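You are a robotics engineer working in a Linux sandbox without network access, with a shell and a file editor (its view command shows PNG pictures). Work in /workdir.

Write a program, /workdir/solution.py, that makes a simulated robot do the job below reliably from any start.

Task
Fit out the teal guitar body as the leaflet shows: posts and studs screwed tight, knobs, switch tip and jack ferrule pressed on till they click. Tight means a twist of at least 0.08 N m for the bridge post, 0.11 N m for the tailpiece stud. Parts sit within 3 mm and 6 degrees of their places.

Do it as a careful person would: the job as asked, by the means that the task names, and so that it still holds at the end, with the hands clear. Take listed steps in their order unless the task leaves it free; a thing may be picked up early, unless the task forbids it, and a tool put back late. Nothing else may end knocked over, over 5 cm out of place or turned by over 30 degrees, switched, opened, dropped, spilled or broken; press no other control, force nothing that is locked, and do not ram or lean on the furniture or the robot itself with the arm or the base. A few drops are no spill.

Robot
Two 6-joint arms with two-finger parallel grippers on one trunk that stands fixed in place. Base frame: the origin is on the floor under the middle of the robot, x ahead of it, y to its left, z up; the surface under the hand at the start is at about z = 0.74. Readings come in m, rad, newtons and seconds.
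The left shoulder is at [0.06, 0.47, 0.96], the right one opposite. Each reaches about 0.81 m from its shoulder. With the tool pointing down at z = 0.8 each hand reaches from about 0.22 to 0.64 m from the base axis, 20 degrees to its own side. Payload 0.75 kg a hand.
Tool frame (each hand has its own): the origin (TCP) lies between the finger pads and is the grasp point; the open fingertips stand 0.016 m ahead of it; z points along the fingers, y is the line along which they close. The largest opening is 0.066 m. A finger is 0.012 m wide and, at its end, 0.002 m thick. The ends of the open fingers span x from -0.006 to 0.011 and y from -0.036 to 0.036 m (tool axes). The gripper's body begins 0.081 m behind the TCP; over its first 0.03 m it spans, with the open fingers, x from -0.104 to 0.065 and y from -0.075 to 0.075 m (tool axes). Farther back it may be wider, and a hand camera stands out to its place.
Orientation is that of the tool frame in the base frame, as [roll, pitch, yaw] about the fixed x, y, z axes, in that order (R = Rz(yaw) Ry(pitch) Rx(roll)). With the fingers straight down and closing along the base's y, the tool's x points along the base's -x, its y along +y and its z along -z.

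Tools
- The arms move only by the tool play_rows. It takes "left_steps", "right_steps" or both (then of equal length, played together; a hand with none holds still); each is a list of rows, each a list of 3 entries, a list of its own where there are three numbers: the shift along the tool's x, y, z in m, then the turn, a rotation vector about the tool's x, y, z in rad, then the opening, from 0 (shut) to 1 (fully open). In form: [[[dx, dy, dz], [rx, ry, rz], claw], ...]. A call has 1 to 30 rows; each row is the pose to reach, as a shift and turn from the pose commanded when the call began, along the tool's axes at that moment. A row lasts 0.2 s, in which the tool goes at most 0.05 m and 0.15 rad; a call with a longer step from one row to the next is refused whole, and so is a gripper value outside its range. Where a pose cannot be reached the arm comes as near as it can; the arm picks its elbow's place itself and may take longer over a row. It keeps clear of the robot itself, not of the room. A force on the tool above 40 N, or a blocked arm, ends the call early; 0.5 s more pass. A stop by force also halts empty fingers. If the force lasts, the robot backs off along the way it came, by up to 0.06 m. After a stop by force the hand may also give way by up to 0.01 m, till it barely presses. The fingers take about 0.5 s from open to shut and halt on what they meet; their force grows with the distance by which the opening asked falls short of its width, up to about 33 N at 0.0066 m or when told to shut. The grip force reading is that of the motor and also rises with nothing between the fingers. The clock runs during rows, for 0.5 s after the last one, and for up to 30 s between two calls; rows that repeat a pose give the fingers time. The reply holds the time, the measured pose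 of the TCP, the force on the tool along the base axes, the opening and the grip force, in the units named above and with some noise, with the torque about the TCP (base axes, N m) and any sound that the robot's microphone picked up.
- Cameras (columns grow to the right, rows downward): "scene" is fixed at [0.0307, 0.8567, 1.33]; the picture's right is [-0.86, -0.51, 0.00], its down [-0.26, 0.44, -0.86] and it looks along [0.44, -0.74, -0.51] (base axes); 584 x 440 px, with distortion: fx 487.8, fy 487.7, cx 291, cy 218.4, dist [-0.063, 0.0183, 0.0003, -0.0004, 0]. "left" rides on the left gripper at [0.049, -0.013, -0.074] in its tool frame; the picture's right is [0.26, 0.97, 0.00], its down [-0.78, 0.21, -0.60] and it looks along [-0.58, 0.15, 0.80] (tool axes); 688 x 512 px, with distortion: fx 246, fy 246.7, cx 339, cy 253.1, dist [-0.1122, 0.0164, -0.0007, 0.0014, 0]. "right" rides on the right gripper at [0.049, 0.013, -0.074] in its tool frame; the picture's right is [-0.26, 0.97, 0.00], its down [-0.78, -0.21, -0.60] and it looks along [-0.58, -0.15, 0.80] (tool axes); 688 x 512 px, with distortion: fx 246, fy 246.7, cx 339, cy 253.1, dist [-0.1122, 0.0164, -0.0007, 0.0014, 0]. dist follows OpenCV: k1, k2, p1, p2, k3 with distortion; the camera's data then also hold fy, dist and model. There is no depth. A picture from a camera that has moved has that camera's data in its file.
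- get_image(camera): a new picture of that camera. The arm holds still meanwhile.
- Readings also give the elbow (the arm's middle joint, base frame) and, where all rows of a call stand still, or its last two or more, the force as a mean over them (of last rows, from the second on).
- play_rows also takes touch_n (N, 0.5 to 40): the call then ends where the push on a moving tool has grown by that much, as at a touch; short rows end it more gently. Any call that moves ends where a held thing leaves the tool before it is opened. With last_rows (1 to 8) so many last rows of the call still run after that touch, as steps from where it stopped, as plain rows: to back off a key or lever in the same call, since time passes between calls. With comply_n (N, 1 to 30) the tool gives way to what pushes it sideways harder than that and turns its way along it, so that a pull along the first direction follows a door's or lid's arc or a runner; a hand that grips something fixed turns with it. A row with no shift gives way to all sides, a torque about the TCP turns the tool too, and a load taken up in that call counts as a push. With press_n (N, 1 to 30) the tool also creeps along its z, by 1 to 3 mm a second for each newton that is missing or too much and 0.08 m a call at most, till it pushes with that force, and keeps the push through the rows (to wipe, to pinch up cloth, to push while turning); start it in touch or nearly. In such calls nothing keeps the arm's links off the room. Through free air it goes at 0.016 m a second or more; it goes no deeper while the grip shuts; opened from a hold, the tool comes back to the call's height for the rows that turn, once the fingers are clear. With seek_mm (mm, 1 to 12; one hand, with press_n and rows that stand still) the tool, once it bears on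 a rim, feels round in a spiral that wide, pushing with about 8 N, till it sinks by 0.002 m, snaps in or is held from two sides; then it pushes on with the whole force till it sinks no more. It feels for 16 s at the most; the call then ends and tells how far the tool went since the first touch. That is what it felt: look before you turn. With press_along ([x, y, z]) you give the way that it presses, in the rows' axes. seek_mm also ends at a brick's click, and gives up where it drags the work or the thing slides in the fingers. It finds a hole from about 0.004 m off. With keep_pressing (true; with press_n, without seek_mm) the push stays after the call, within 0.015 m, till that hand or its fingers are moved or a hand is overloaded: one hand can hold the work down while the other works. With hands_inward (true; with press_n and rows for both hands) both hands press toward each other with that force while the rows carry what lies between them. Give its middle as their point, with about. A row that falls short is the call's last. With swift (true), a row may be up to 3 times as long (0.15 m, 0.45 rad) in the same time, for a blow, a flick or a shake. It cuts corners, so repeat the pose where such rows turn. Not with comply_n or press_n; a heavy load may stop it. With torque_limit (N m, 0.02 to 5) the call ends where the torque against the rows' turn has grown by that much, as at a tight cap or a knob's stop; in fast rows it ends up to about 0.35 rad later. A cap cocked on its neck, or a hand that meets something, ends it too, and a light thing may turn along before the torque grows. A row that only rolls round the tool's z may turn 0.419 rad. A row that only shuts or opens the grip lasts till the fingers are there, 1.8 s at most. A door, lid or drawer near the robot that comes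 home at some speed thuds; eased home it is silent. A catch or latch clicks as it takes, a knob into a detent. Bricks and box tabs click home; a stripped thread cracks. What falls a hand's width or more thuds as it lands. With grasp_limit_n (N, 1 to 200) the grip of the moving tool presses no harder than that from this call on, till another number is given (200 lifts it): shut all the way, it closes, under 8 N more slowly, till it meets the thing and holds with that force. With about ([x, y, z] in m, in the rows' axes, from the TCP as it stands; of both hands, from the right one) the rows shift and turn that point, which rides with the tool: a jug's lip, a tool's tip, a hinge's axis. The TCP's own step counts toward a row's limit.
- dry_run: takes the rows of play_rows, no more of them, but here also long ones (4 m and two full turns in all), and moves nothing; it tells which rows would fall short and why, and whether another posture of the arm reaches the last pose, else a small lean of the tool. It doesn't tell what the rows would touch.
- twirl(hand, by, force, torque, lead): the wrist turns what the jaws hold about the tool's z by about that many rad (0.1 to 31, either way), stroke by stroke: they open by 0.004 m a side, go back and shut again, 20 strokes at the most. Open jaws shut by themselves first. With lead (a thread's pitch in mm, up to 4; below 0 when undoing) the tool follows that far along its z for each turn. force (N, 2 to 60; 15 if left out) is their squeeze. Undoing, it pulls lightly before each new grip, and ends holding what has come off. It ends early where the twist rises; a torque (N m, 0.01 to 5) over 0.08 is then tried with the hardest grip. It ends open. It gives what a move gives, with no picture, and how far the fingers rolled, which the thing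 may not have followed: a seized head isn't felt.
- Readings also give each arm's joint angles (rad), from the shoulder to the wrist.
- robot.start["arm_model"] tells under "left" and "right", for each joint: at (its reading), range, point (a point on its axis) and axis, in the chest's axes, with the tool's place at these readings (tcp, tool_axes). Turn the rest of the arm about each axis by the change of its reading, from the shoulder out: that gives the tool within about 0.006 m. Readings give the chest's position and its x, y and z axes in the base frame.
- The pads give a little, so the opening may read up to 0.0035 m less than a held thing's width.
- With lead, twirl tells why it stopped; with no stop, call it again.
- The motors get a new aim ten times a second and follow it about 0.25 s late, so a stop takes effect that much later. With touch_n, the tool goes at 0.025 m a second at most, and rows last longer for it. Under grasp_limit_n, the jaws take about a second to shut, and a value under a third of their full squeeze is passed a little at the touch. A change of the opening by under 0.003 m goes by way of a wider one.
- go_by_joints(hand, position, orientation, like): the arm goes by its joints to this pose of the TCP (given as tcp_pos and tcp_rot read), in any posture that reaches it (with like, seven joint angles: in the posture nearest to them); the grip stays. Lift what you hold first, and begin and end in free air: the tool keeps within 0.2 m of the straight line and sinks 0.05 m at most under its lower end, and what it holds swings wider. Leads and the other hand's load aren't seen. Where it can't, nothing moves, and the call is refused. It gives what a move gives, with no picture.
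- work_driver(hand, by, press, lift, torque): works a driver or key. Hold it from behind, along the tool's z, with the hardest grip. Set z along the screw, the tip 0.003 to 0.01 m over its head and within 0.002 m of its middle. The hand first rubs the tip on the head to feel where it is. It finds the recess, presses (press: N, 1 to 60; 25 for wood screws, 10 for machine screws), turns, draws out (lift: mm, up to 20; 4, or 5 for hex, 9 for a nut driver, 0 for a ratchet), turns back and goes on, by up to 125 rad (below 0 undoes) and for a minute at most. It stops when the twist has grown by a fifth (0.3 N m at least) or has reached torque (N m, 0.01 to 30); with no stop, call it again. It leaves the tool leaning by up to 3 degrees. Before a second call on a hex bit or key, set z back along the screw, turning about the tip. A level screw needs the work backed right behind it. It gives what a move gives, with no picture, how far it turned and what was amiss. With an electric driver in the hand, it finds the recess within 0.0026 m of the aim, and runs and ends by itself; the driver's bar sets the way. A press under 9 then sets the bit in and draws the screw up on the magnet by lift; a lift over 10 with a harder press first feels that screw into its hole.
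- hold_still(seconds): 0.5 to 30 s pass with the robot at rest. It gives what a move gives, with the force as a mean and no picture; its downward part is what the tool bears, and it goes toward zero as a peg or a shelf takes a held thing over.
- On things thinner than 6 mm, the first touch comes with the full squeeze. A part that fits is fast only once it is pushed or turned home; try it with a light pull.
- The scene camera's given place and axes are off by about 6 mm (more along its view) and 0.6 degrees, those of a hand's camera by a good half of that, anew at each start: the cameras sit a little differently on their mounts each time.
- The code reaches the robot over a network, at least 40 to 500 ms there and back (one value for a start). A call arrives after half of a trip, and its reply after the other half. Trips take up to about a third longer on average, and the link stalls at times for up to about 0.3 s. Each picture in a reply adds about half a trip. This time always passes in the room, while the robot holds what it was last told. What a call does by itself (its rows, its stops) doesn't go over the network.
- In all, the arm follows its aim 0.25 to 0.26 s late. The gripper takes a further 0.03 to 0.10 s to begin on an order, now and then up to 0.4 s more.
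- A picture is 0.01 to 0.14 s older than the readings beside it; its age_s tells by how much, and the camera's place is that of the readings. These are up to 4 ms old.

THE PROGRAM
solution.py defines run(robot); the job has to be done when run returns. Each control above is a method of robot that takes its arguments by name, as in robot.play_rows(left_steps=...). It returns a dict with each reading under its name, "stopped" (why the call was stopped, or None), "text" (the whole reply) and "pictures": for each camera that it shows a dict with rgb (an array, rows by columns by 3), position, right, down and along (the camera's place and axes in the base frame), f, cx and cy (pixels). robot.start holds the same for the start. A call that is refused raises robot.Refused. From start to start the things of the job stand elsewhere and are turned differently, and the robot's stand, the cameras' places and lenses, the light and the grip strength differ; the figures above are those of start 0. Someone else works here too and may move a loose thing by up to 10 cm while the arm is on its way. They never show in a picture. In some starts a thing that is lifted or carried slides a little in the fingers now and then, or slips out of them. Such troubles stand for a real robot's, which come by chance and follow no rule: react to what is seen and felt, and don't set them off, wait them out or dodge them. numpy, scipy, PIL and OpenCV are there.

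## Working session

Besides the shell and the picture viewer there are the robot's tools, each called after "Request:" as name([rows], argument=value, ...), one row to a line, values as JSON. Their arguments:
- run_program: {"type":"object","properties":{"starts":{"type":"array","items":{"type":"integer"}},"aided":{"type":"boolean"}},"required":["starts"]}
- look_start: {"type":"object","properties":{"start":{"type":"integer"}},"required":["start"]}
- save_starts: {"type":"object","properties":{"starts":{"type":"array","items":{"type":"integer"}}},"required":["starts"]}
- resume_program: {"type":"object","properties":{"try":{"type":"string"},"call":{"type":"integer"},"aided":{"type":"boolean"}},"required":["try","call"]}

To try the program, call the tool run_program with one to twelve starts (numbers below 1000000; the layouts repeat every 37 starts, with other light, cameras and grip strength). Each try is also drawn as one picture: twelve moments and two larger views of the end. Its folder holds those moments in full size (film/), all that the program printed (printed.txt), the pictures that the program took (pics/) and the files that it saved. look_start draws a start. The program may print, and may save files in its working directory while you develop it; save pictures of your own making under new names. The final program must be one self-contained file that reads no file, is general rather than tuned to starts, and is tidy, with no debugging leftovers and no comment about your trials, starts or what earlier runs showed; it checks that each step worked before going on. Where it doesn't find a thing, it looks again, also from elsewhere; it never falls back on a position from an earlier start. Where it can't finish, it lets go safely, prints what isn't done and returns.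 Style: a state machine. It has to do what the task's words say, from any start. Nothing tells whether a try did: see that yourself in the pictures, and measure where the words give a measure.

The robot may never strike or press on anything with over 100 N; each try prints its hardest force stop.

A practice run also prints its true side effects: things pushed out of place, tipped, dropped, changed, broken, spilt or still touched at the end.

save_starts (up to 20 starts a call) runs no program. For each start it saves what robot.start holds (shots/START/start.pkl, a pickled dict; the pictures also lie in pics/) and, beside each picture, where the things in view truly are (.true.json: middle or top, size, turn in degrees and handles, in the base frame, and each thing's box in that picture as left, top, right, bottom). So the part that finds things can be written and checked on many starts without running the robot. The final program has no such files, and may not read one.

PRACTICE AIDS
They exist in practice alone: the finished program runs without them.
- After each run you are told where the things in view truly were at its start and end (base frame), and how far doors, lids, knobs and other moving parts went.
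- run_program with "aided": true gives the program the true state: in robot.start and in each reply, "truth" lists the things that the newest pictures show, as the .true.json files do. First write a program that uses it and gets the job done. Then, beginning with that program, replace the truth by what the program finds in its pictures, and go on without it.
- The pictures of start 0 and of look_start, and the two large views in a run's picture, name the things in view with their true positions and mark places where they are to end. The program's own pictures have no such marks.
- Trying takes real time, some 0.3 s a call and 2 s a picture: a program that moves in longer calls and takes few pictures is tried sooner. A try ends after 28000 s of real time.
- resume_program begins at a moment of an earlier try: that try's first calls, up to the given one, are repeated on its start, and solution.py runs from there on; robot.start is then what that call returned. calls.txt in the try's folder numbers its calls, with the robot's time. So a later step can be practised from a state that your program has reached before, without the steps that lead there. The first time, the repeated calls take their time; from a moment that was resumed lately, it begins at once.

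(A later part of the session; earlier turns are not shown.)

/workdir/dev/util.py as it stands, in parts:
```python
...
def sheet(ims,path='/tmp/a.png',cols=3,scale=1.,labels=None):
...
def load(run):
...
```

```bash
cd /workdir/dev; cat src/a_kin.py src/b_vis.py src/c_body.py
```

```text
"""Fits out the guitar body in the order of its leaflet.

Everything is placed by sight: wire-frame models of the fingers, the body and the parts are fitted
to the edges in the hand cameras' pictures. The body doubles as the calibration target of the arms.
Poses are 4 x 4 matrices in metres; the models' own measures are given in millimetres.
"""
from dataclasses import dataclass, field

import cv2
import numpy as np
from scipy.interpolate import CubicSpline
from scipy.ndimage import gaussian_filter1d
from scipy.spatial.transform import Rotation

MM = 1e-3
UP = np.array([0.0, 0.0, 1.0])
norm = np.linalg.norm


# ---------------------------------------------------------------- poses

def rot_x(angle):
    c, s = np.cos(angle), np.sin(angle)
    return np.array([[1, 0, 0], [0, c, -s], [0, s, c]])


def rot_y(angle):
    c, s = np.cos(angle), np.sin(angle)
    return np.array([[c, 0, s], [0, 1, 0], [-s, 0, c]])


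def rot_z(angle):
    c, s = np.cos(angle), np.sin(angle)
    return np.array([[c, -s, 0], [s, c, 0], [0, 0, 1]])


def rot(vector):
    return cv2.Rodrigues(np.array(vector, float))[0]


def rot_vector(matrix):
    return Rotation.from_matrix(matrix).as_rotvec()


def frame(position=(0, 0, 0), axes=np.eye(3)):
    pose = np.eye(4)
    pose[:3, :3], pose[:3, 3] = axes, position
    return pose


def inverse(pose):
    return frame(-pose[:3, :3].T @ pose[:3, 3], pose[:3, :3].T)


def apply(pose, points):
    return points @ pose[:3, :3].T + pose[:3, 3]


def shifted(pose, shift):
    return frame(pose[:3, 3] + shift, pose[:3, :3])


def twisted(pose, twist, pivot=None):
    """The pose shifted by twist[:3] and turned by twist[3:] about the pivot, along the outer axes."""
    pivot = pose[:3, 3] if pivot is None else pivot
    turn = rot(twist[3:])
    return frame(turn @ (pose[:3, 3] - pivot) + pivot + twist[:3], turn @ pose[:3, :3])


def twist_between(first, second):
    return np.r_[second[:3, 3] - first[:3, 3], rot_vector(second[:3, :3] @ first[:3, :3].T)]


def wrapped(angle, period=2 * np.pi):
    return (angle + period / 2) % period - period / 2


def yaw_of(pose):
    return np.arctan2(pose[1, 0], pose[0, 0])


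def tilt_of(pose):
    return np.arccos(np.clip(pose[2, 2], -1, 1))


def apart(first, second):
    """The level distance between two poses."""
    return norm(first[:2, 3] - second[:2, 3])


# ---------------------------------------------------------------- kinematics

class Linkage:
    """One arm's six joints: waist, shoulder, elbow, forearm roll, wrist pitch, wrist roll."""

    TOOL = np.array([[0.0, 0, 1], [0, 1, 0], [-1, 0, 0]])
    UPPER, BEND, FORE, HAND = 0.30594, 0.1961, 0.3, 0.19973

    def __init__(self, shoulder):
        self.shoulder = np.array(shoulder, float)

    def chain(self, q):
        """The tool's pose, a point on each joint's axis, and the axes."""
        waist = rot_z(q[0])
        elbow = self.shoulder + waist @ rot_y(q[1] + self.BEND)[:, 2] * self.UPPER
        fore = waist @ rot_y(q[1] + q[2] - np.pi / 2)
        wrist = elbow + fore[:, 0] * self.FORE
        hand = fore @ rot_x(q[3]) @ rot_y(q[4])
        tool = frame(wrist + hand[:, 0] * self.HAND, hand @ rot_x(q[5]) @ self.TOOL)
        points = np.array([self.shoulder, self.shoulder, elbow, wrist, wrist, wrist])
        return tool, points, np.array([UP, waist[:, 1], waist[:, 1], fore[:, 0], hand[:, 1], hand[:, 0]])

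    def tool(self, q):
        return self.chain(q)[0]

    def jacobian(self, q):
        tool, points, axes = self.chain(q)
        return np.r_[np.cross(axes, tool[:3, 3] - points).T, axes.T]

    def stretch(self, pose):
        """The distance from the shoulder to the wrist."""
        return norm(pose[:3, 3] - pose[:3, 2] * self.HAND - self.shoulder)

    def joints(self, pose):
        wrist = pose[:3, 3] - pose[:3, 2] * self.HAND - self.shoulder
        upper, fore, span = self.UPPER, self.FORE, min(norm(wrist), self.UPPER + self.FORE - 1e-5)
        waist = np.arctan2(wrist[1], wrist[0])
        shoulder = (np.arccos(wrist[2] / norm(wrist)) - self.BEND
                    - np.arccos((upper ** 2 + span ** 2 - fore ** 2) / (2 * upper * span)))
        elbow = np.pi + self.BEND - np.arccos((upper ** 2 + fore ** 2 - span ** 2) / (2 * upper * fore))
        m = (rot_z(waist) @ rot_y(shoulder + elbow - np.pi / 2)).T @ pose[:3, :3] @ self.TOOL.T
        return np.array([waist, shoulder, elbow, np.arctan2(m[1, 0], -m[2, 0]),
                         np.arccos(np.clip(m[0, 0], -1, 1)), np.arctan2(m[0, 1], m[0, 2])])

    def levers(self, q):
        """For each joint, the levers with which the weights of upper arm, forearm and hand turn it."""
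        tool, points, axes = self.chain(q)
        links = np.array([points[2] - points[1], points[3] - points[2], tool[:3, 3] - points[3]])
        carried = np.arange(6)[:, None] <= np.array([1, 2, 5])
        return (np.outer(axes[:, 1], links[:, 0]) - np.outer(axes[:, 0], links[:, 1])) * carried


# ---------------------------------------------------------------- pictures and edges

# A picture's channels are brightness, red against green, and yellow against blue. An edge may name
# the change of colour that is met on crossing it to its left (into a counter-clockwise loop).
CHANNELS = np.array([[1 / 3, 1 / 3, 1 / 3], [1, -1, 0], [0.5, 0.5, -1]], np.float32)
ANY, DARKER, BRIGHTER = np.zeros(3), np.array([-1.0, 0, 0]), np.array([1.0, 0, 0])
TEALER = np.array([-0.3, -0.8, -0.52])


class Shot:
    """A picture with its lens, the place of its camera and the pixels that the fingers leave free."""

    def __init__(self, picture):
        self.rgb = np.ascontiguousarray(picture["rgb"], np.uint8)
        self.image = self.rgb.astype(np.float32) @ CHANNELS.T
        self.focal = np.array([picture["f"], picture.get("fy", picture["f"])], float)
        self.centre = np.array([picture["cx"], picture["cy"]], float)
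        self.lens = np.array(picture.get("dist", np.zeros(5)), float)
        self.free = np.pad(np.ones(np.subtract(self.rgb.shape[:2], 6), np.uint8), 3)
        self.camera = np.eye(4)

    def pixels(self, local):
        """Projects points that are given in the camera's frame."""
        depth = np.maximum(local[..., 2], MM)
        x, y = local[..., 0] / depth, local[..., 1] / depth
        r = np.minimum(x * x + y * y, 6)
        k1, k2, p1, p2, k3 = self.lens
        gain = 1 + r * (k1 + r * (k2 + r * k3))
        u, v = np.clip(x, -3, 3), np.clip(y, -3, 3)
        return np.stack([x * gain + 2 * p1 * u * v + p2 * (r + 2 * u * u),
                         y * gain + p1 * (r + 2 * v * v) + 2 * p2 * u * v], -1) * self.focal + self.centre

    def project(self, points):
        return self.pixels((points - self.camera[:3, 3]) @ self.camera[:3, :3])

    def rays(self, pixels):
        matrix = np.array([[self.focal[0], 0, self.centre[0]], [0, self.focal[1], self.centre[1]], [0, 0, 1]])
        flat = cv2.undistortPointsIter(np.array(pixels, float).reshape(-1, 1, 2), matrix, self.lens,
                                       None, None, (3, 30, 1e-6)).reshape(-1, 2)
        return np.c_[flat, np.ones(len(flat))] @ self.camera[:3, :3].T

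    def on_level(self, pixels, height):
        rays = self.rays(pixels)
        return self.camera[:3, 3] + rays * ((height - self.camera[2, 3]) / np.minimum(rays[:, 2:], -1e-3))

    def shows(self, pixels):
        return sample(self.free, pixels, cv2.INTER_NEAREST) > 0

    def contour(self, points, tangents):
        """Pixels of edge points, their unit normals, and the length in pixels that each stands for."""
        pixels = self.project(points)
        along = (self.project(points + 0.1 * tangents) - pixels) * 10
        length = norm(along, axis=-1) + 1e-9
        return pixels, np.stack([along[..., 1], -along[..., 0]], -1) / length[..., None], length

    def find_edges(self, pixels, normals, changes, reach):
        """For each pixel the offset along its normal to the likeliest edge, and that edge's strength."""
        offsets = np.arange(-reach - 2, reach + 2.01, 0.5)
        across = pixels[:, None] + normals[:, None] * offsets[:, None]
        along = np.c_[-normals[:, 1], normals[:, 0]][:, None]
        profile = sum(sample(self.image, across + k * along, cv2.INTER_CUBIC) for k in (-1, 0, 1)) / 3
        slope = 2 * gaussian_filter1d(profile, 1.2, axis=1, order=1)
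        signed = np.maximum((slope * changes[:, None]).sum(2), 0)
        strength = np.where(changes.any(1)[:, None], signed, norm(slope, axis=2))
        before, here, after = strength[:, :-2], strength[:, 1:-1], strength[:, 2:]
        offsets = offsets[1:-1]
        nearness = np.exp(-0.8 * (offsets / reach) ** 2) * (abs(offsets) <= reach)
        score = np.sqrt(here) * (here >= before) * (here > after) * nearness
        best = np.arange(len(pixels)), score.argmax(1)
        a, b, c = before[best], here[best], after[best]
        fraction = np.clip(0.5 * (a - c) / (a - 2 * b + c - 1e-6), -0.5, 0.5)
        return offsets[best[1]] + 0.5 * fraction, b * (score[best] > 0)


def sample(image, pixels, method=cv2.INTER_LINEAR):
    """The image's values at an array of pixel positions."""
    flat = np.clip(pixels.reshape(-1, 2), -9, 2000).astype(np.float32)
    padded = np.pad(flat, ((0, 256 - len(flat) % 256), (0, 0))).reshape(-1, 256, 2)
    values = cv2.remap(image, padded, None, method, borderMode=cv2.BORDER_REPLICATE)
    return values.reshape(-1, *image.shape[2:])[:len(flat)].reshape(*pixels.shape[:-1], *image.shape[2:])


class Shape:
    """A rigid thing as edges and upright solids.

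    A row of the edge table holds a point, its tangent (as long as the spacing), a colour change and a weight.
    """

    RAY_STEPS = np.array([0.8, 1.6, 2.6, 4, 5.5, 7, 9, 11, 13.5, 16, 19, 23, 28, 34, 42]) * MM

    def __init__(self, spacing=1.5):
        self.spacing = spacing
        self.table = np.zeros((0, 10))
        self.cones, self.boxes, self.windows = [], [], []
        self.corners = np.zeros((0, 3))

    @staticmethod
    def rows(points, tangents, weight, change=ANY):
        count = len(points)
        return np.c_[points * MM, np.broadcast_to(tangents * MM, (count, 3)),
                     np.tile(change, (count, 1)), np.full(count, float(weight))][:count * (weight > 0)]

    def line_rows(self, start, end, weight, change=ANY):
        start, end = np.array(start, float), np.array(end, float)
        count = max(2, round(norm(end - start) / self.spacing))
        shares = (np.arange(count)[:, None] + 0.8) / (count + 0.6)
        return self.rows(start + shares * (end - start), (end - start) / count, weight, change)

    def line(self, start, end, weight=1.0, change=ANY):
        self.table = np.r_[self.table, self.line_rows(start, end, weight, change)]
        return self

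    def loop(self, corners, z, weight=1.0, change=ANY):
        for start, end in zip(corners, np.roll(corners, -1, 0)):
            self.line((*start, z), (*end, z), weight, change)
        return self

    def circle(self, radius, z, at=(0, 0), weight=1.0, change=ANY):
        count = max(12, round(2 * np.pi * radius / min(self.spacing, 2)))
        angles = np.arange(count) * 2 * np.pi / count
        ring = radius * np.c_[np.cos(angles), np.sin(angles), 0 * angles]
        tangents = np.cross(UP, ring) * 2 * np.pi / count
        self.table = np.r_[self.table, self.rows(ring + (*at, z), tangents, weight, change)]
        self.corners = np.r_[self.corners, (ring + (*at, z)) * MM]
        return self

    def cone(self, radii, heights, at=(0, 0), weights=(1, 1, 1)):
        """The weights are those of the lower rim, the sides and the upper rim."""
        radii = np.broadcast_to(radii, 2)
        self.cones.append((*at, *radii, *heights, weights[1]))
        return self.circle(radii[0], heights[0], at, weights[0]).circle(radii[1], heights[1], at, weights[2])

    def box(self, size, heights, at=(0, 0), weights=(1, 1, 1)):
        corners = rectangle(size, at)
        self.boxes.append((*at, size[0] / 2, size[1] / 2, *heights))
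        for corner in corners:
            self.line((*corner, heights[0]), (*corner, heights[1]), weights[1])
            self.corners = np.r_[self.corners, np.array([(*corner, z) for z in heights]) * MM]
        return self.loop(corners, heights[0], weights[0]).loop(corners, heights[1], weights[2])

    def holds(self, points, margin=-0.15):
        """Whether points lie in the solid, grown by a margin in mm."""
        x, y, z = np.moveaxis(points / MM, -1, 0)
        inside = np.zeros(x.shape, bool)
        for cx, cy, r0, r1, z0, z1, _ in self.cones:
            radius = r0 + (r1 - r0) * (z - z0) / (z1 - z0) + margin
            inside |= (z > z0 - margin) & (z < z1 + margin) & (np.hypot(x - cx, y - cy) < radius)
        for cx, cy, hx, hy, z0, z1 in self.boxes:
            inside |= ((z > z0 - margin) & (z < z1 + margin)
                       & (abs(x - cx) < hx + margin) & (abs(y - cy) < hy + margin))
        for hx, hy in self.windows:
            inside &= (abs(x) > hx - margin) | (abs(y) > hy - margin)
        return inside

    def hides(self, points, eye, margin=-0.15):
        towards = (eye - points) / norm(eye - points, axis=1, keepdims=True)
        return self.holds(points[:, None] + towards[:, None] * self.RAY_STEPS[:, None], margin).any(1)

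    def outlines(self, eye):
        """The sides of the cones as they appear from the eye."""
        rows = []
        for cx, cy, r0, r1, z0, z1, weight in self.cones:
            ex, ey, ez = eye / MM - (cx, cy, z0)
            cosine = (r0 + (r1 - r0) * ez / (z1 - z0)) / (np.hypot(ex, ey) + 1e-6)
            for side in (-1, 1) if abs(cosine) < 1 and weight else ():
                angle = np.arctan2(ey, ex) + side * np.arccos(cosine)
                c, s = np.cos(angle), np.sin(angle)
                rows.append(self.line_rows((cx + r0 * c, cy + r0 * s, z0), (cx + r1 * c, cy + r1 * s, z1), weight))
        return rows

    def edges(self, eye):
        table = np.concatenate([self.table] + self.outlines(eye))
        return table[~self.hides(table[:, :3], eye)]


def rectangle(size, at=(0, 0)):
    return np.array([[1, 1], [-1, 1], [-1, -1], [1, -1]]) * np.divide(size, 2) + at


@dataclass
class Fit:
    pose: np.ndarray
    support: float = 0.0        # the share of the model's visible edges that the picture confirms
    length: float = 0.0         # the length of those visible edges in pixels
    information: np.ndarray = field(default_factory=lambda: np.zeros((6, 6)))


def visible_edges(shot, shape, pose):
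    """Points, pixels, normals, colour changes and weights of the edges that the shot should show."""
    table = shape.edges(apply(inverse(pose), shot.camera[:3, 3]))
    points = apply(pose, table[:, :3])
    pixels, normals, length = shot.contour(points, table[:, 3:6] @ pose[:3, :3].T)
    keep = shot.shows(pixels)
    weights = table[:, 9] * np.minimum(length, 6) / 4
    return points[keep], pixels[keep], normals[keep], table[keep, 6:9], weights[keep]


def fit_shape(shots, shape, pose, prior, reaches=(5, 3, 2, 1.5), pivot=None):
    """Moves the shape onto the edges in the shots. The prior is the information about its first pose."""
    pivot = pose[:3, 3] if pivot is None else pivot
    twist, result = np.zeros(6), Fit(pose)
    for reach in reaches:
        now, rows = twisted(pose, twist, pivot), []
        for shot in shots:
            points, pixels, normals, changes, weights = visible_edges(shot, shape, now)
            if len(points):
                offsets, strength = shot.find_edges(pixels, normals, changes, reach)
                moved = shot.project(points[:, None] + np.eye(3) * 1e-5) - pixels[:, None]
                slope = (moved * normals[:, None]).sum(2) / 1e-5
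                rows.append(np.c_[slope, np.cross(points - pivot - twist[:3], slope), offsets, weights, strength])
        if not rows:
            return Fit(pose)
        rows = np.concatenate(rows)
        slopes, offsets, weights = rows[:, :6], rows[:, 6], rows[:, 7]
        clear = rows[:, 8] ** 3 / (rows[:, 8] ** 3 + 5 ** 3)
        step, spread = np.zeros(6), 0.3 * reach
        for width in (4 * spread, 2 * spread, spread, spread):
            trust = weights * clear / (1 + ((offsets - slopes @ step) / width) ** 2) ** 1.5
            information = (slopes.T * trust) @ slopes / spread ** 2
            step = np.linalg.solve(information + prior, (slopes.T * trust) @ offsets / spread ** 2 - prior @ twist)
        twist = twist + step
        confirmed = clear * np.exp(-((offsets - slopes @ step) / 0.9) ** 2)
        result = Fit(twisted(pose, twist, pivot), confirmed @ weights / weights.sum(), 4 * weights.sum(), information)
    return result


def looseness(shifts_mm, turns_deg, axes=np.eye(3)):
    """The information matrix of a pose that is uncertain by so much along and about the axes."""
    both = np.kron(np.eye(2), axes)
    spread = np.r_[np.broadcast_to(shifts_mm, 3) * MM, np.radians(np.broadcast_to(turns_deg, 3))]
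    return both @ np.diag(1 / np.maximum(spread, 1e-6) ** 2) @ both.T


# ---------------------------------------------------------------- the fingers

FINGERTIP = 16 * MM
# Convex pieces of the finger on the +y side, in mm from its pad's tip line.
FINGER_PIECES = [np.array(piece, float) for piece in (
    [(4.9, -0.2, 16), (-4.9, -0.2, 16), (4.9, 1.9, 16), (-4.9, 1.9, 16), (-29.5, 6.7, -52), (-28, 7, -57),
     (18.5, 4.3, -38), (15.6, 26, -38), (-20, 26, -52)],
    [(x, y, z) for y in (4.5, 25.5) for x, z in ((18.5, -37.5), (22.8, -41), (24.3, -46), (23, -52), (18, -57))],
    [(x, y, z) for x in (-17, 18.5) for y in (6.5, 26) for z in (-55, -72)])]


def finger_shape(gap):
    shape, pad = Shape(spacing=2.5), np.array([0, gap / MM / 2, 0])
    for start, end in (((4.87, -0.17, 16), (-4.87, -0.17, 16)), ((-4.87, -0.17, 16), (-23.2, 4.96, -34.4)),
                       ((11.6, 17.1, -18.2), (4.87, 1.9, 16))):
        shape.line(pad + start, pad + end, change=DARKER)
        shape.line((pad + end) * (1, -1, 1), (pad + start) * (1, -1, 1), change=DARKER)
    return shape


def blank(shot, points, border=3):
    """Marks the pixels behind a convex cloud of points as hidden."""
    hull = cv2.convexHull(np.clip(shot.project(points), -3000, 3000).round().astype(np.int32))
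    cv2.fillConvexPoly(shot.free, hull, 0)
    cv2.polylines(shot.free, [hull], True, 0, 2 * border)


def blank_fingers(shot, tool, gap):
    shares = np.linspace(0, 1, 9)[:, None, None, None]
    for side in (1, -1):
        for piece in FINGER_PIECES:
            corners = apply(tool, (piece * MM + (0, gap / 2, 0)) * (1, side, 1))
            blank(shot, (shares * corners[:, None] + (1 - shares) * corners[None]).reshape(-1, 3), 2)
    shot.free[int(0.88 * len(shot.free)):] = 0


# ---------------------------------------------------------------- the guitar body

# The body's frame: the origin lies on its face between the bridge posts, x points to the neck.
BODY_THICKNESS = 45 * MM
POST_HOLES = [(0, 37), (0, -37)]
STUD_HOLES = [(-48, 41), (-48, -41)]
JACK_HOLE = (-133.5, -50)
VOLUME_POTS = [(-6, -90), (-37, -130)]
TONE_POTS = [(-80, -85), (-98, -124)]
GUARD_PINS = [(50.5, -69.5), (159.5, -74.5)]
SWITCH = (191, 87)
CAVITIES = [(53, 0), (138, 0)]
BODY_OUTLINE = [
    (246, 41), (236, 43), (226, 47), (225, 54), (232, 63), (250, 75), (268, 85), (274, 96), (268, 109), (250, 119), (225, 124), (200, 123), (170, 117), (140, 104), (120, 97), (103, 95), (85, 97), (60, 109), (30, 128), (0, 143), (-40, 152), (-80, 146), (-110, 127), (-135, 97), (-152, 58), (-161, 15), (-162, -25), (-158, -65), (-146, -103), (-125, -133), (-95, -152), (-50, -160), (-10, -155), (25, -139), (55, -117), (75, -106), (97, -103), (120, -106), (150, -114), (185, -123), (215, -125), (240, -120), (254, -108), (250, -94), (230, -82), (210, -68), (201, -53), (207, -43), (225, -41), (245, -40)]
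```

```bash
cd /workdir/dev; cat common.py util.py body1.py lib0.py e4.py
```

```text
import glob
from util import *
for f in sorted(glob.glob('/workdir/dev/src/*.py')): exec(compile(open(f).read(),f,'exec'))
np.set_printoptions(linewidth=200,suppress=True,precision=2)
def read_pose(r,h): return frame(r[h+'_tcp_pos'],Rotation.from_euler('xyz',r[h+'_tcp_rot']).as_matrix())
def draw(shot,items,scale=2,crop=None,mask=False):
    im=shot.rgb.copy()
    if mask: im[shot.free==0]=im[shot.free==0]//2+np.array([60,0,0],np.uint8)
    x0,y0=0,0
    if crop is not None:
        x0,y0,x1,y1=[int(v) for v in crop]; im=np.pad(im,((400,400),(400,400),(0,0)))[y0+400:y1+400,x0+400:x1+400]
    im=np.ascontiguousarray(cv2.resize(im,None,fx=scale,fy=scale,interpolation=cv2.INTER_CUBIC))
    for k,(shape,pose) in enumerate(items):
        for u,v in visible_edges(shot,shape,pose)[1]:
            cv2.circle(im,(int(round(((u-x0+.5)*scale-.5)*16)),int(round(((v-y0+.5)*scale-.5)*16))),10 if scale>1.5 else 4,[(255,0,0),(0,255,0),(255,0,255),(0,0,255)][k%4],-1,cv2.LINE_AA,4)
    return im
import numpy as np, cv2, pickle, json
def K(p): return np.array([[p['f'],0,p['cx']],[0,p.get('fy',p['f']),p['cy']],[0,0,1.]])
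def Rc(p): return np.stack([p['right'],p['down'],p['along']],1).astype(float)
def ray(p,uv):
    n=cv2.undistortPointsIter(np.array(uv,float).reshape(-1,1,2),K(p),np.array(p['dist'],float),None,None,(3,50,1e-9)).reshape(-1,2)
    return np.c_[n,np.ones(len(n))]@Rc(p).T
def onz(p,uv,z):
    d=ray(p,uv); c=np.array(p['position']); return c+d*((z-c[2])/d[:,2])[:,None]
def sheet(ims,path='/tmp/a.png',cols=3,scale=1.,labels=None):
    out=[]
    for i,im in enumerate(ims):
        im=np.ascontiguousarray(cv2.resize(im,None,fx=scale,fy=scale,interpolation=cv2.INTER_CUBIC if scale>=1 else cv2.INTER_AREA))
        if im.ndim==2: im=cv2.cvtColor(im,cv2.COLOR_GRAY2RGB)
        if labels is not None:
            cv2.putText(im,str(labels[i]),(3,14),0,0.5,(0,0,0),3); cv2.putText(im,str(labels[i]),(3,14),0,0.5,(255,255,0),1)
        out.append(im)
    H=max(o.shape[0] for o in out); W=max(o.shape[1] for o in out)
    out=[np.pad(o,((0,H-o.shape[0]),(0,W-o.shape[1]),(0,0))) for o in out]
    while len(out)%cols: out.append(np.zeros_like(out[0]))
    cv2.imwrite(path,np.vstack([np.hstack(out[i:i+cols]) for i in range(0,len(out),cols)])[:,:,::-1])
import glob, os
def load(run):
    d=glob.glob('/workdir/runs/'+run)[0]
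    L=pickle.load(open(d+'/log.pkl','rb'))
    fs=sorted((f for f in glob.glob(d+'/pics/*.png') if not os.path.basename(f).startswith('000_')),key=lambda f:int(os.path.basename(f).split('_')[0]))
    G=[l for l in L if l['name']=='get_image']; P=[]
    assert len(G)==len(fs),(len(G),len(fs))
    for l,f in zip(G,fs):
        P.append(dict(list(l['reply']['pictures'].values())[0],rgb=np.ascontiguousarray(cv2.imread(f)[:,:,::-1]),hand=l['args']['camera'],before=l['before'],tag=l['tag'],truth=l['reply'].get('truth'),file=f))
    return L,P
from common import *
from scipy.optimize import least_squares
from scipy.sparse import lil_matrix
PAR=dict(py=37,sx=-48,sy=41,jx=-133.5,jy=-50,cx=-6,cy=-90,ax=-37,ay=-130,bx=-80,by=-85,dx=-98,dy=-124,p1x=50.5,p1y=-69.5,p2x=159.5,p2y=-74.5,swx=191,swy=87,c1=53,c2=138,cw=39.5,cl=71.5,
 pro=6,pri=3.5,sro=6,sri=3.8,jro=9,jri=6,rz=0.3,nut=6.3,nuth=2,nuta=0.52,shr=3,shh=14,pinr=2,pinh=6,swr=5.5,swh=3,lvr=1.8,lvh=16,nx=177,ny=27.5,rho=4)
def make(p,outline):
    class B(Shape):
        def outlines(s,eye):
            d=eye/MM-s.rim; out=(d*s.out).sum(1); v=np.c_[out,d[:,2]+p['rho']]; v/=norm(v,axis=1,keepdims=True)
            pts=s.rim+s.out*(v[:,1:]-1)*p['rho']+UP*(-v[:,:1]-1)*p['rho']
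            r=s.rows(pts,s.tan,.3,TEALER); r[:,9]*=out<-3
            return Shape.outlines(s,eye)+[r]
    b=B(3)
    t=np.r_[0,np.cumsum(norm(np.diff(BODY_OUTLINE,axis=0),axis=1))]; sp=CubicSpline(t,outline); u=np.arange(0,t[-1],5.)
    b.rim=np.c_[sp(u),0*u]; b.tan=np.c_[sp(u,1),0*u]*5; b.out=np.cross(b.tan,UP)/norm(b.tan,axis=1,keepdims=True)
    for at,ro,ri in [((0,p['py']),'pro','pri'),((0,-p['py']),'pro','pri'),((p['sx'],p['sy']),'sro','sri'),((p['sx'],-p['sy']),'sro','sri'),((p['jx'],p['jy']),'jro','jri')]:
        for r,ch in((p[ro],np.array([.8,.5,.33])),(p[ri],DARKER)):
            a=np.arange(16)*np.pi/8; ring=r*np.c_[np.cos(a),np.sin(a),0*a]; b.table=np.r_[b.table,b.rows(ring+(*at,p['rz']),np.cross(UP,ring)*np.pi/8,1,ch)]
    def ln(a,c,n,w,ch=ANY):
        a=np.array(a,float);c=np.array(c,float); b.table=np.r_[b.table,b.rows(a+(c-a)*((np.arange(n)[:,None]+.8)/(n+.6)),(c-a)/n,w,ch)]
    for c in('c1','c2'):
        R=rectangle((p['cw'],p['cl']),(p[c],0))
        for i in range(4): ln((*R[i],0),(*R[(i+1)%4],0),(12,20)[i%2],1)
    ln((240,p['ny'],0),(p['nx'],p['ny'],0),15,1); ln((p['nx'],p['ny'],0),(p['nx'],-p['ny'],0),15,1); ln((p['nx'],-p['ny'],0),(240,-p['ny'],0),15,1)
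    b.spacing=100
    def cone(r,h,at,w):
        b.cones.append((*at,r,r,*h,w[1]))
        for z,ww in zip(h,w[::2]):
            a=np.arange(12)*np.pi/6; ring=r*np.c_[np.cos(a),np.sin(a),0*a]; b.table=np.r_[b.table,b.rows(ring+(*at,z),np.cross(UP,ring)*np.pi/6,ww)]
    for k in 'abcd':
        at=(p[k+'x'],p[k+'y']); a=np.arange(7)*np.pi/3+p['nuta']; H=p['nut']*np.c_[np.cos(a),np.sin(a)]+at
        for i in range(6): ln((*H[i],p['nuth']),(*H[i+1],p['nuth']),3,.7)
        cone(p['shr'],(p['nuth'],p['shh']),at,(.5,1,.5))
    for k in('p1','p2'): cone(p['pinr'],(0,p['pinh']),(p[k+'x'],p[k+'y']),(.5,1,.5))
    cone(p['swr'],(0,p['swh']),(p['swx'],p['swy']),(.3,0,1)); cone(p['lvr'],(p['swh'],p['lvh']),(p['swx'],p['swy']),(0,1,.5))
    return b
if __name__=='__main__':
    body=make(PAR,BODY_OUTLINE)
    gx,gy=np.meshgrid(np.arange(-220,330,6.),np.arange(-220,220,6.)); G=np.c_[gx.ravel(),gy.ravel()]
    sd=np.array([cv2.pointPolygonTest(np.array(BODY_OUTLINE,np.float32),tuple(g),True) for g in G])
    hole=(abs(G[:,1])<40)&(G[:,0]>28); keep=(sd>-40)&~hole; G=np.c_[G,0*sd][keep]*MM; sg=np.sign(sd[keep])
    out=[];ims=[];lab=[]
    for st in(1,2,3,5,6,8):
        P=load(f'008_start{st}')[1]
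        for h,s in(('left',1),('right',-1)):
            Q=[p for p in P if p['hand']==h]
            p=Q[2]; S=Shot(p); S.camera=inverse(read_pose(p['before'],h))@frame(p['position'],Rc(p))
            u,_,v=np.linalg.svd(S.camera[:3,:3]); S.camera[:3,:3]=u@v
            f=fit_shape([S],finger_shape(.066),np.eye(4),looseness(5,.22),(30,20,12,7,4,2,1.5),S.camera[:3,3]); mount=inverse(f.pose)@S.camera
            print(st,h,(mount[:3,3]-S.camera[:3,3])/MM,round(f.support,2))
            B=None
            for p in [p for p in Q if p['tag']=='body']+[p for p in Q if p['tag']=='survey'][:3]+[p for p in Q if p['tag']=='finger'][:1]:
                S=Shot(p); T=read_pose(p['before'],h); S.camera=T@mount; blank_fingers(S,T,p['before'][h+'_finger_gap'])
                teal=np.where(S.free,np.where((S.image[...,1]<-8)&(S.image[...,2]<0),1,-1),0).astype(np.float32)
                c=np.array([.47,.07,-np.pi/2]) if B is None else B
                for stp,n in (((.015,.015,.05),6),((.006,.006,.02),3),((.002,.002,.007),3))[0 if B is None else 1:]:
                    best=None
                    for a in range(-n,n+1):
                        d=np.array([(i*stp[0],j*stp[1],0) for i in range(-n,n+1) for j in range(-n,n+1)])
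                        W=apply(frame((c[0],c[1],.785),rot_z(c[2]+a*stp[2])),G[::3]); sc=sample(teal,S.project(W[None]+d[:,None]))@sg[::3]
                        if best is None or sc.max()>best[0]: best=(sc.max(),c+d[sc.argmax()]+[0,0,a*stp[2]])
                    c=best[1]
                if B is None: B=c
                f=fit_shape([S],body,frame((c[0],c[1],.785),rot_z(c[2])),looseness(10,4),(16,12,9,6,4,3,2,1.5))
                print('   ',p['tag'],round(f.support,2),int(f.length),f.pose[:3,3]/MM,np.degrees(yaw_of(f.pose)).round(1),np.degrees(tilt_of(f.pose)).round(1)) if st<3 else 0
                out.append(dict(st=st,h=h,S=S,T=T,mount=mount,f=f,tag=p['tag'],before=p['before']))
    pickle.dump([dict(o,S=dict(o['S'].__dict__,image=None),f=o['f'].__dict__) for o in out],open('bodyviews.pkl','wb'))
    print(np.array([o['f'].support for o in out]).reshape(12,-1))
    sheet([draw(o['S'],[(body,o['f'].pose)],1.3,mask=True) for o in [out[i] for i in(20,22,24,31)]],cols=2)
import pickle, time
class Log:
    def __init__(s, robot): s.r = robot; s.L = []; s.Refused = robot.Refused; s.start = robot.start; s.last = robot.start; s.tag = ''
    def __getattr__(s, n):
        def f(**k):
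            t = time.time(); r = getattr(s.r, n)(**k)
            s.L.append(dict(name=n, args=k, reply=r, wall=time.time() - t, tag=s.tag, before={a: b for a, b in s.last.items() if a != 'pictures'}, cmd=dict(CMD)))
            if 'left_tcp_pos' in r: s.last = r
            return r
        return f
    def save(s):
        for l in s.L:
            for p in l['reply'].get('pictures', {}).values(): p.pop('rgb', None)
        pickle.dump(s.L, open('log.pkl', 'wb'))
CMD = {}
class Arm:
    def __init__(s, rob, h): s.rob = rob; s.h = h; s.s = 1 if h == 'left' else -1; s.claw = 1.
    def pose(s): return pose(s.rob.last, s.h)
    def goj(s, p, R):
        CMD[s.h] = (np.array(p, float), R)
        return s.rob.go_by_joints(hand=s.h, position=[float(x) for x in p], orientation=Rot.from_matrix(R).as_euler('xyz').tolist())
    def rows(s, poses, **k):
        p0, R0 = CMD[s.h]
        rows = [[(R0.T @ (p - p0)).tolist(), Rot.from_matrix(R0.T @ R).as_rotvec().tolist(), s.claw] for p, R in poses]
        CMD[s.h] = poses[-1]
        return s.rob.play_rows(**{s.h + '_steps': rows}, **k)
    def line(s, p, R=None, step=0.03, hold=0, **k):
        p0, R0 = CMD[s.h]; p = np.array(p, float); R = R0 if R is None else R
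        v = Rot.from_matrix(R0.T @ R).as_rotvec()
        n = int(max(np.linalg.norm(p - p0) / step, np.linalg.norm(v) / 0.13)) + 1
        P = [(p0 + (p - p0) * t, R0 @ Rot.from_rotvec(v * t).as_matrix()) for t in np.arange(1, n + 1) / n]
        P += P[-1:] * hold
        for i in range(0, len(P), 30):
            r = s.rows(P[i:i + 30], **k)
            if r['stopped']: print('STOP', r['stopped']); break
        return r
    def pic(s): return s.rob.get_image(camera=s.h)
def run(robot):
    rob = Log(robot)
    try: main(rob, Arm(rob, 'left'), Arm(rob, 'right'))
    finally: rob.save()
def jmove(A, p, R, hold=1, **k):
    q0 = ik(*CMD[A.h], A.s); q1 = ik(np.array(p, float), R, A.s)
    for n in range(1, 90):
        P = [fk(q0 + (q1 - q0) * t, A.s) for t in np.arange(n + 1) / n]
        if all(np.linalg.norm(a[0] - b[0]) < 0.045 and Rot.from_matrix(a[1].T @ b[1]).magnitude() < 0.14 for a, b in zip(P, P[1:])): break
    P = P[1:] + P[-1:] * hold
    for i in range(0, len(P), 30): r = A.rows(P[i:i + 30], **k)
    return r
def main(rob, L, Rr):
    L.goj([0.32, 0.36, 0.95], DOWN); Rr.goj([0.32, -0.36, 0.95], DOWN)
    rob.tag = 'scene'; rob.get_image(camera='scene')
    def go(A, p, yaw=None, tilt=0., side=0., pic=True):
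        p = np.array(p, float)
        head = np.arctan2(p[1] - 0.47 * A.s, p[0] - 0.06)
        for t in np.arange(0, 1.1, 0.04):
            R = rz(head) @ ry(-t - tilt) @ rx(side) @ rz(0 if yaw is None else yaw - head) @ DOWN
            if np.linalg.norm(p - R[:, 2] * HAND - [0.06, 0.47 * A.s, 0.96]) < 0.585: break
        r = jmove(A, p, R)
        for k in r:
            if 'reach' in k: print(k, r[k])
        if pic: return A.pic()
    for A in (L, Rr):
        s = A.s; things = {}
        rob.tag = 'survey'
        for x, t in ((0.32, 0), (0.44, 0), (0.56, 0), (0.65, 0.35)):
            for th in go(A, (x, 0.36 * s, 0.94), -0.26 * s, t)['truth']: things[str(th['centre'])] = th
        rob.tag = 'finger'
        go(A, (0.45, 0.4 * s, 0.87), None, -0.4)
        for c in (0.5, 0.25, 0.):
            A.claw = c; A.rows([CMD[A.h]] * 3); A.pic()
        A.claw = 1.
        rob.tag = 'part'
        for th in things.values():
            c = th['centre']
            if c[1] * s > 0:
                go(A, c[:2] + [0.87], pic=False); go(A, c[:2] + [0.835]); go(A, c[:2] + [0.87], pic=False)
        rob.tag = 'body'
        go(A, (0.4, 0.25 * s, 0.95), pic=False)
        y = 0.05 if s > 0 else 0.
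        for p, yaw, t, sd in (((0.36, y + 0.08 * s, 0.98), -0.26 * s, 0, 0), ((0.46, y + 0.08 * s, 0.96), -1.2 * s, 0, 0), ((0.42, y + 0.08 * s, 0.88), -2.2 * s, 0, 0), ((0.40, y + 0.06 * s, 0.88), 0.6 * s, 0, 0),
                              ((0.44, y + 0.05 * s, 0.88), None, 0.35, 0.3), ((0.44, y + 0.1 * s, 0.87), None, 0, -0.3)):
            go(A, p, yaw, t, sd)
        go(A, (0.32, 0.36 * s, 0.95), pic=False)
```

View /workdir/start0/pics/000_scene.png

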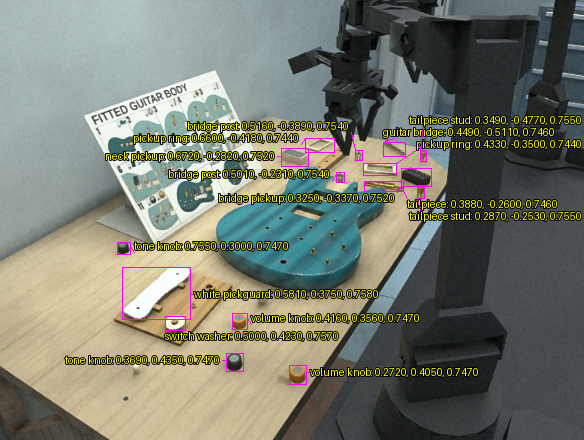

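```bash
cd /workdir; ls runs/004_start0/pics runs/005_start0/pics | head -150; python3 -c "
import json
for t in json.load(open('shots/0/pics/000_scene.true.json')) if isinstance(json.load(open('shots/0/pics/000_scene.true.json')),list) else json.load(open('shots/0/pics/000_scene.true.json')).items(): print(t)"
```

```text
runs/004_start0/pics:
000_left.json
000_left.png
000_right.json
000_right.png
000_scene.json
000_scene.png
006_left.json
006_left.png
009_left.json
009_left.png
012_left.json
012_left.png
017_right.json
017_right.png
020_scene.json
020_scene.png

runs/005_start0/pics:
000_left.json
000_left.png
000_right.json
000_right.png
000_scene.json
000_scene.png
005_scene.json
005_scene.png
007_left.json
007_left.png
009_left.json
009_left.png
012_left.json
012_left.png
015_left.json
015_left.png
017_left.json
017_left.png
020_left.json
020_left.png
022_left.json
022_left.png
025_left.json
025_left.png
027_left.json
027_left.png
029_left.json
029_left.png
032_left.json
032_left.png
034_left.json
034_left.png
037_left.json
037_left.png
039_left.json
039_left.png
042_left.json
042_left.png
044_left.json
044_left.png
046_left.json
046_left.png
049_left.json
049_left.png
051_left.json
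051_left.png
053_left.json
053_left.png
056_right.json
056_right.png
058_right.json
058_right.png
060_right.json
060_right.png
063_right.json
063_right.png
065_right.json
065_right.png
067_right.json
067_right.png
070_right.json
070_right.png
072_right.json
072_right.png
075_right.json
075_right.png
077_right.json
077_right.png
080_right.json
080_right.png
082_right.json
082_right.png
084_right.json
084_right.png
087_right.json
087_right.png
089_right.json
089_right.png
091_right.json
091_right.png
094_right.json
094_right.png
096_right.json
096_right.png
098_right.json
098_right.png
101_right.json
101_right.png
103_right.json
103_right.png
105_right.json
105_right.png
108_right.json
108_right.png
110_right.json
110_right.png
112_right.json
112_right.png
114_right.json
114_right.png
('time_s', 0.0)
('things', [{'name': 'neck pickup', 'centre': [0.672, -0.282, 0.752], 'size': [0.038, 0.07, 0.025], 'yaw': 85.0, 'tilt': 0, 'foot_top_z': [0.74, 0.765], 'box': [281, 148, 308, 166]}, {'name': 'pickup ring', 'centre': [0.66, -0.418, 0.744], 'size': [0.047, 0.09, 0.008], 'yaw': -6.0, 'tilt': 0, 'foot_top_z': [0.74, 0.748], 'box': [305, 138, 334, 152]}, {'name': 'bridge pickup', 'centre': [0.325, -0.337, 0.752], 'size': [0.038, 0.07, 0.025], 'yaw': 70.0, 'tilt': 0, 'foot_top_z': [0.74, 0.765], 'box': [401, 168, 431, 186]}, {'name': 'pickup ring', 'centre': [0.433, -0.35, 0.744], 'size': [0.047, 0.09, 0.008], 'yaw': -70.0, 'tilt': 0, 'foot_top_z': [0.74, 0.748], 'box': [363, 163, 396, 175]}, {'name': 'guitar bridge', 'centre': [0.449, -0.511, 0.746], 'size': [0.014, 0.092, 0.013], 'yaw': 57.0, 'tilt': 0, 'foot_top_z': [0.74, 0.753], 'box': [383, 142, 405, 156]}, {'name': 'tailpiece', 'centre': [0.388, -0.26, 0.746], 'size': [0.018, 0.102, 0.012], 'yaw': 102.0, 'tilt': 0, 'foot_top_z':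 [0.74, 0.752], 'box': [364, 181, 403, 191]}, {'name': 'white pickguard', 'centre': [0.581, 0.375, 0.758], 'size': [0.154, 0.047, 0.003], 'yaw': -84.0, 'tilt': 0, 'foot_top_z': [0.757, 0.76], 'box': [122, 267, 190, 319]}, {'name': 'switch washer', 'centre': [0.5, 0.423, 0.757], 'size': [0.033, 0.033, 0.002], 'yaw': -84.0, 'tilt': 0, 'foot_top_z': [0.756, 0.758], 'box': [165, 316, 185, 330]}, {'name': 'bridge post', 'centre': [0.501, -0.231, 0.754], 'size': [0.02, 0.02, 0.029], 'yaw': 132.0, 'tilt': 0, 'foot_top_z': [0.74, 0.769], 'box': [336, 172, 344, 182]}, {'name': 'tailpiece stud', 'centre': [0.287, -0.253, 0.755], 'size': [0.017, 0.017, 0.031], 'yaw': 60.0, 'tilt': 0, 'foot_top_z': [0.74, 0.771], 'box': [417, 185, 424, 198]}, {'name': 'bridge post', 'centre': [0.516, -0.389, 0.754], 'size': [0.02, 0.02, 0.029], 'yaw': 56.0, 'tilt': 0, 'foot_top_z': [0.74, 0.769], 'box': [355, 150, 362, 160]}, {'name': 'tailpiece stud', 'centre': [0.349, -0.477, 0.755], 'size': [0.017, 0.017, 0.031], 'yaw': 81.0, 'tilt': 0, 'foot_top_z': [0.74, 0.771], 'box': [420, 150, 426, 161]}, {'name': 'volume knob', 'centre': [0.272, 0.405, 0.747], 'size': [0.024, 0.024, 0.015], 'yaw': -101.0, 'tilt': 0, 'foot_top_z': [0.74, 0.755], 'box': [289, 365, 306, 384]}, {'name': 'volume knob', 'centre': [0.416, 0.356, 0.747], 'size': [0.024, 0.024, 0.015], 'yaw': -4.0, 'tilt': 0, 'foot_top_z': [0.74, 0.755], 'box': [232, 313, 247, 329]}, {'name': 'tone knob', 'centre': [0.755, 0.3, 0.747], 'size': [0.024, 0.024, 0.015], 'yaw': 118.0, 'tilt': 0, 'foot_top_z': [0.74, 0.755], 'box': [117, 242, 130, 254]}, {'name': 'tone knob', 'centre': [0.369, 0.435, 0.747], 'size': [0.024, 0.024, 0.015], 'yaw': -50.0, 'tilt': 0, 'foot_top_z': [0.74, 0.755], 'box': [226, 353, 243, 371]}])
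```

```bash
cd /workdir/dev; python3 -c "
from util import *
ims=[cv2.imread('/workdir/runs/004_start0/pics/'+f)[:,:,::-1] for f in ('006_left.png','009_left.png','012_left.png','017_right.png')]
sheet(ims,cols=2,scale=1.4)"
```

```text
(no output)
```

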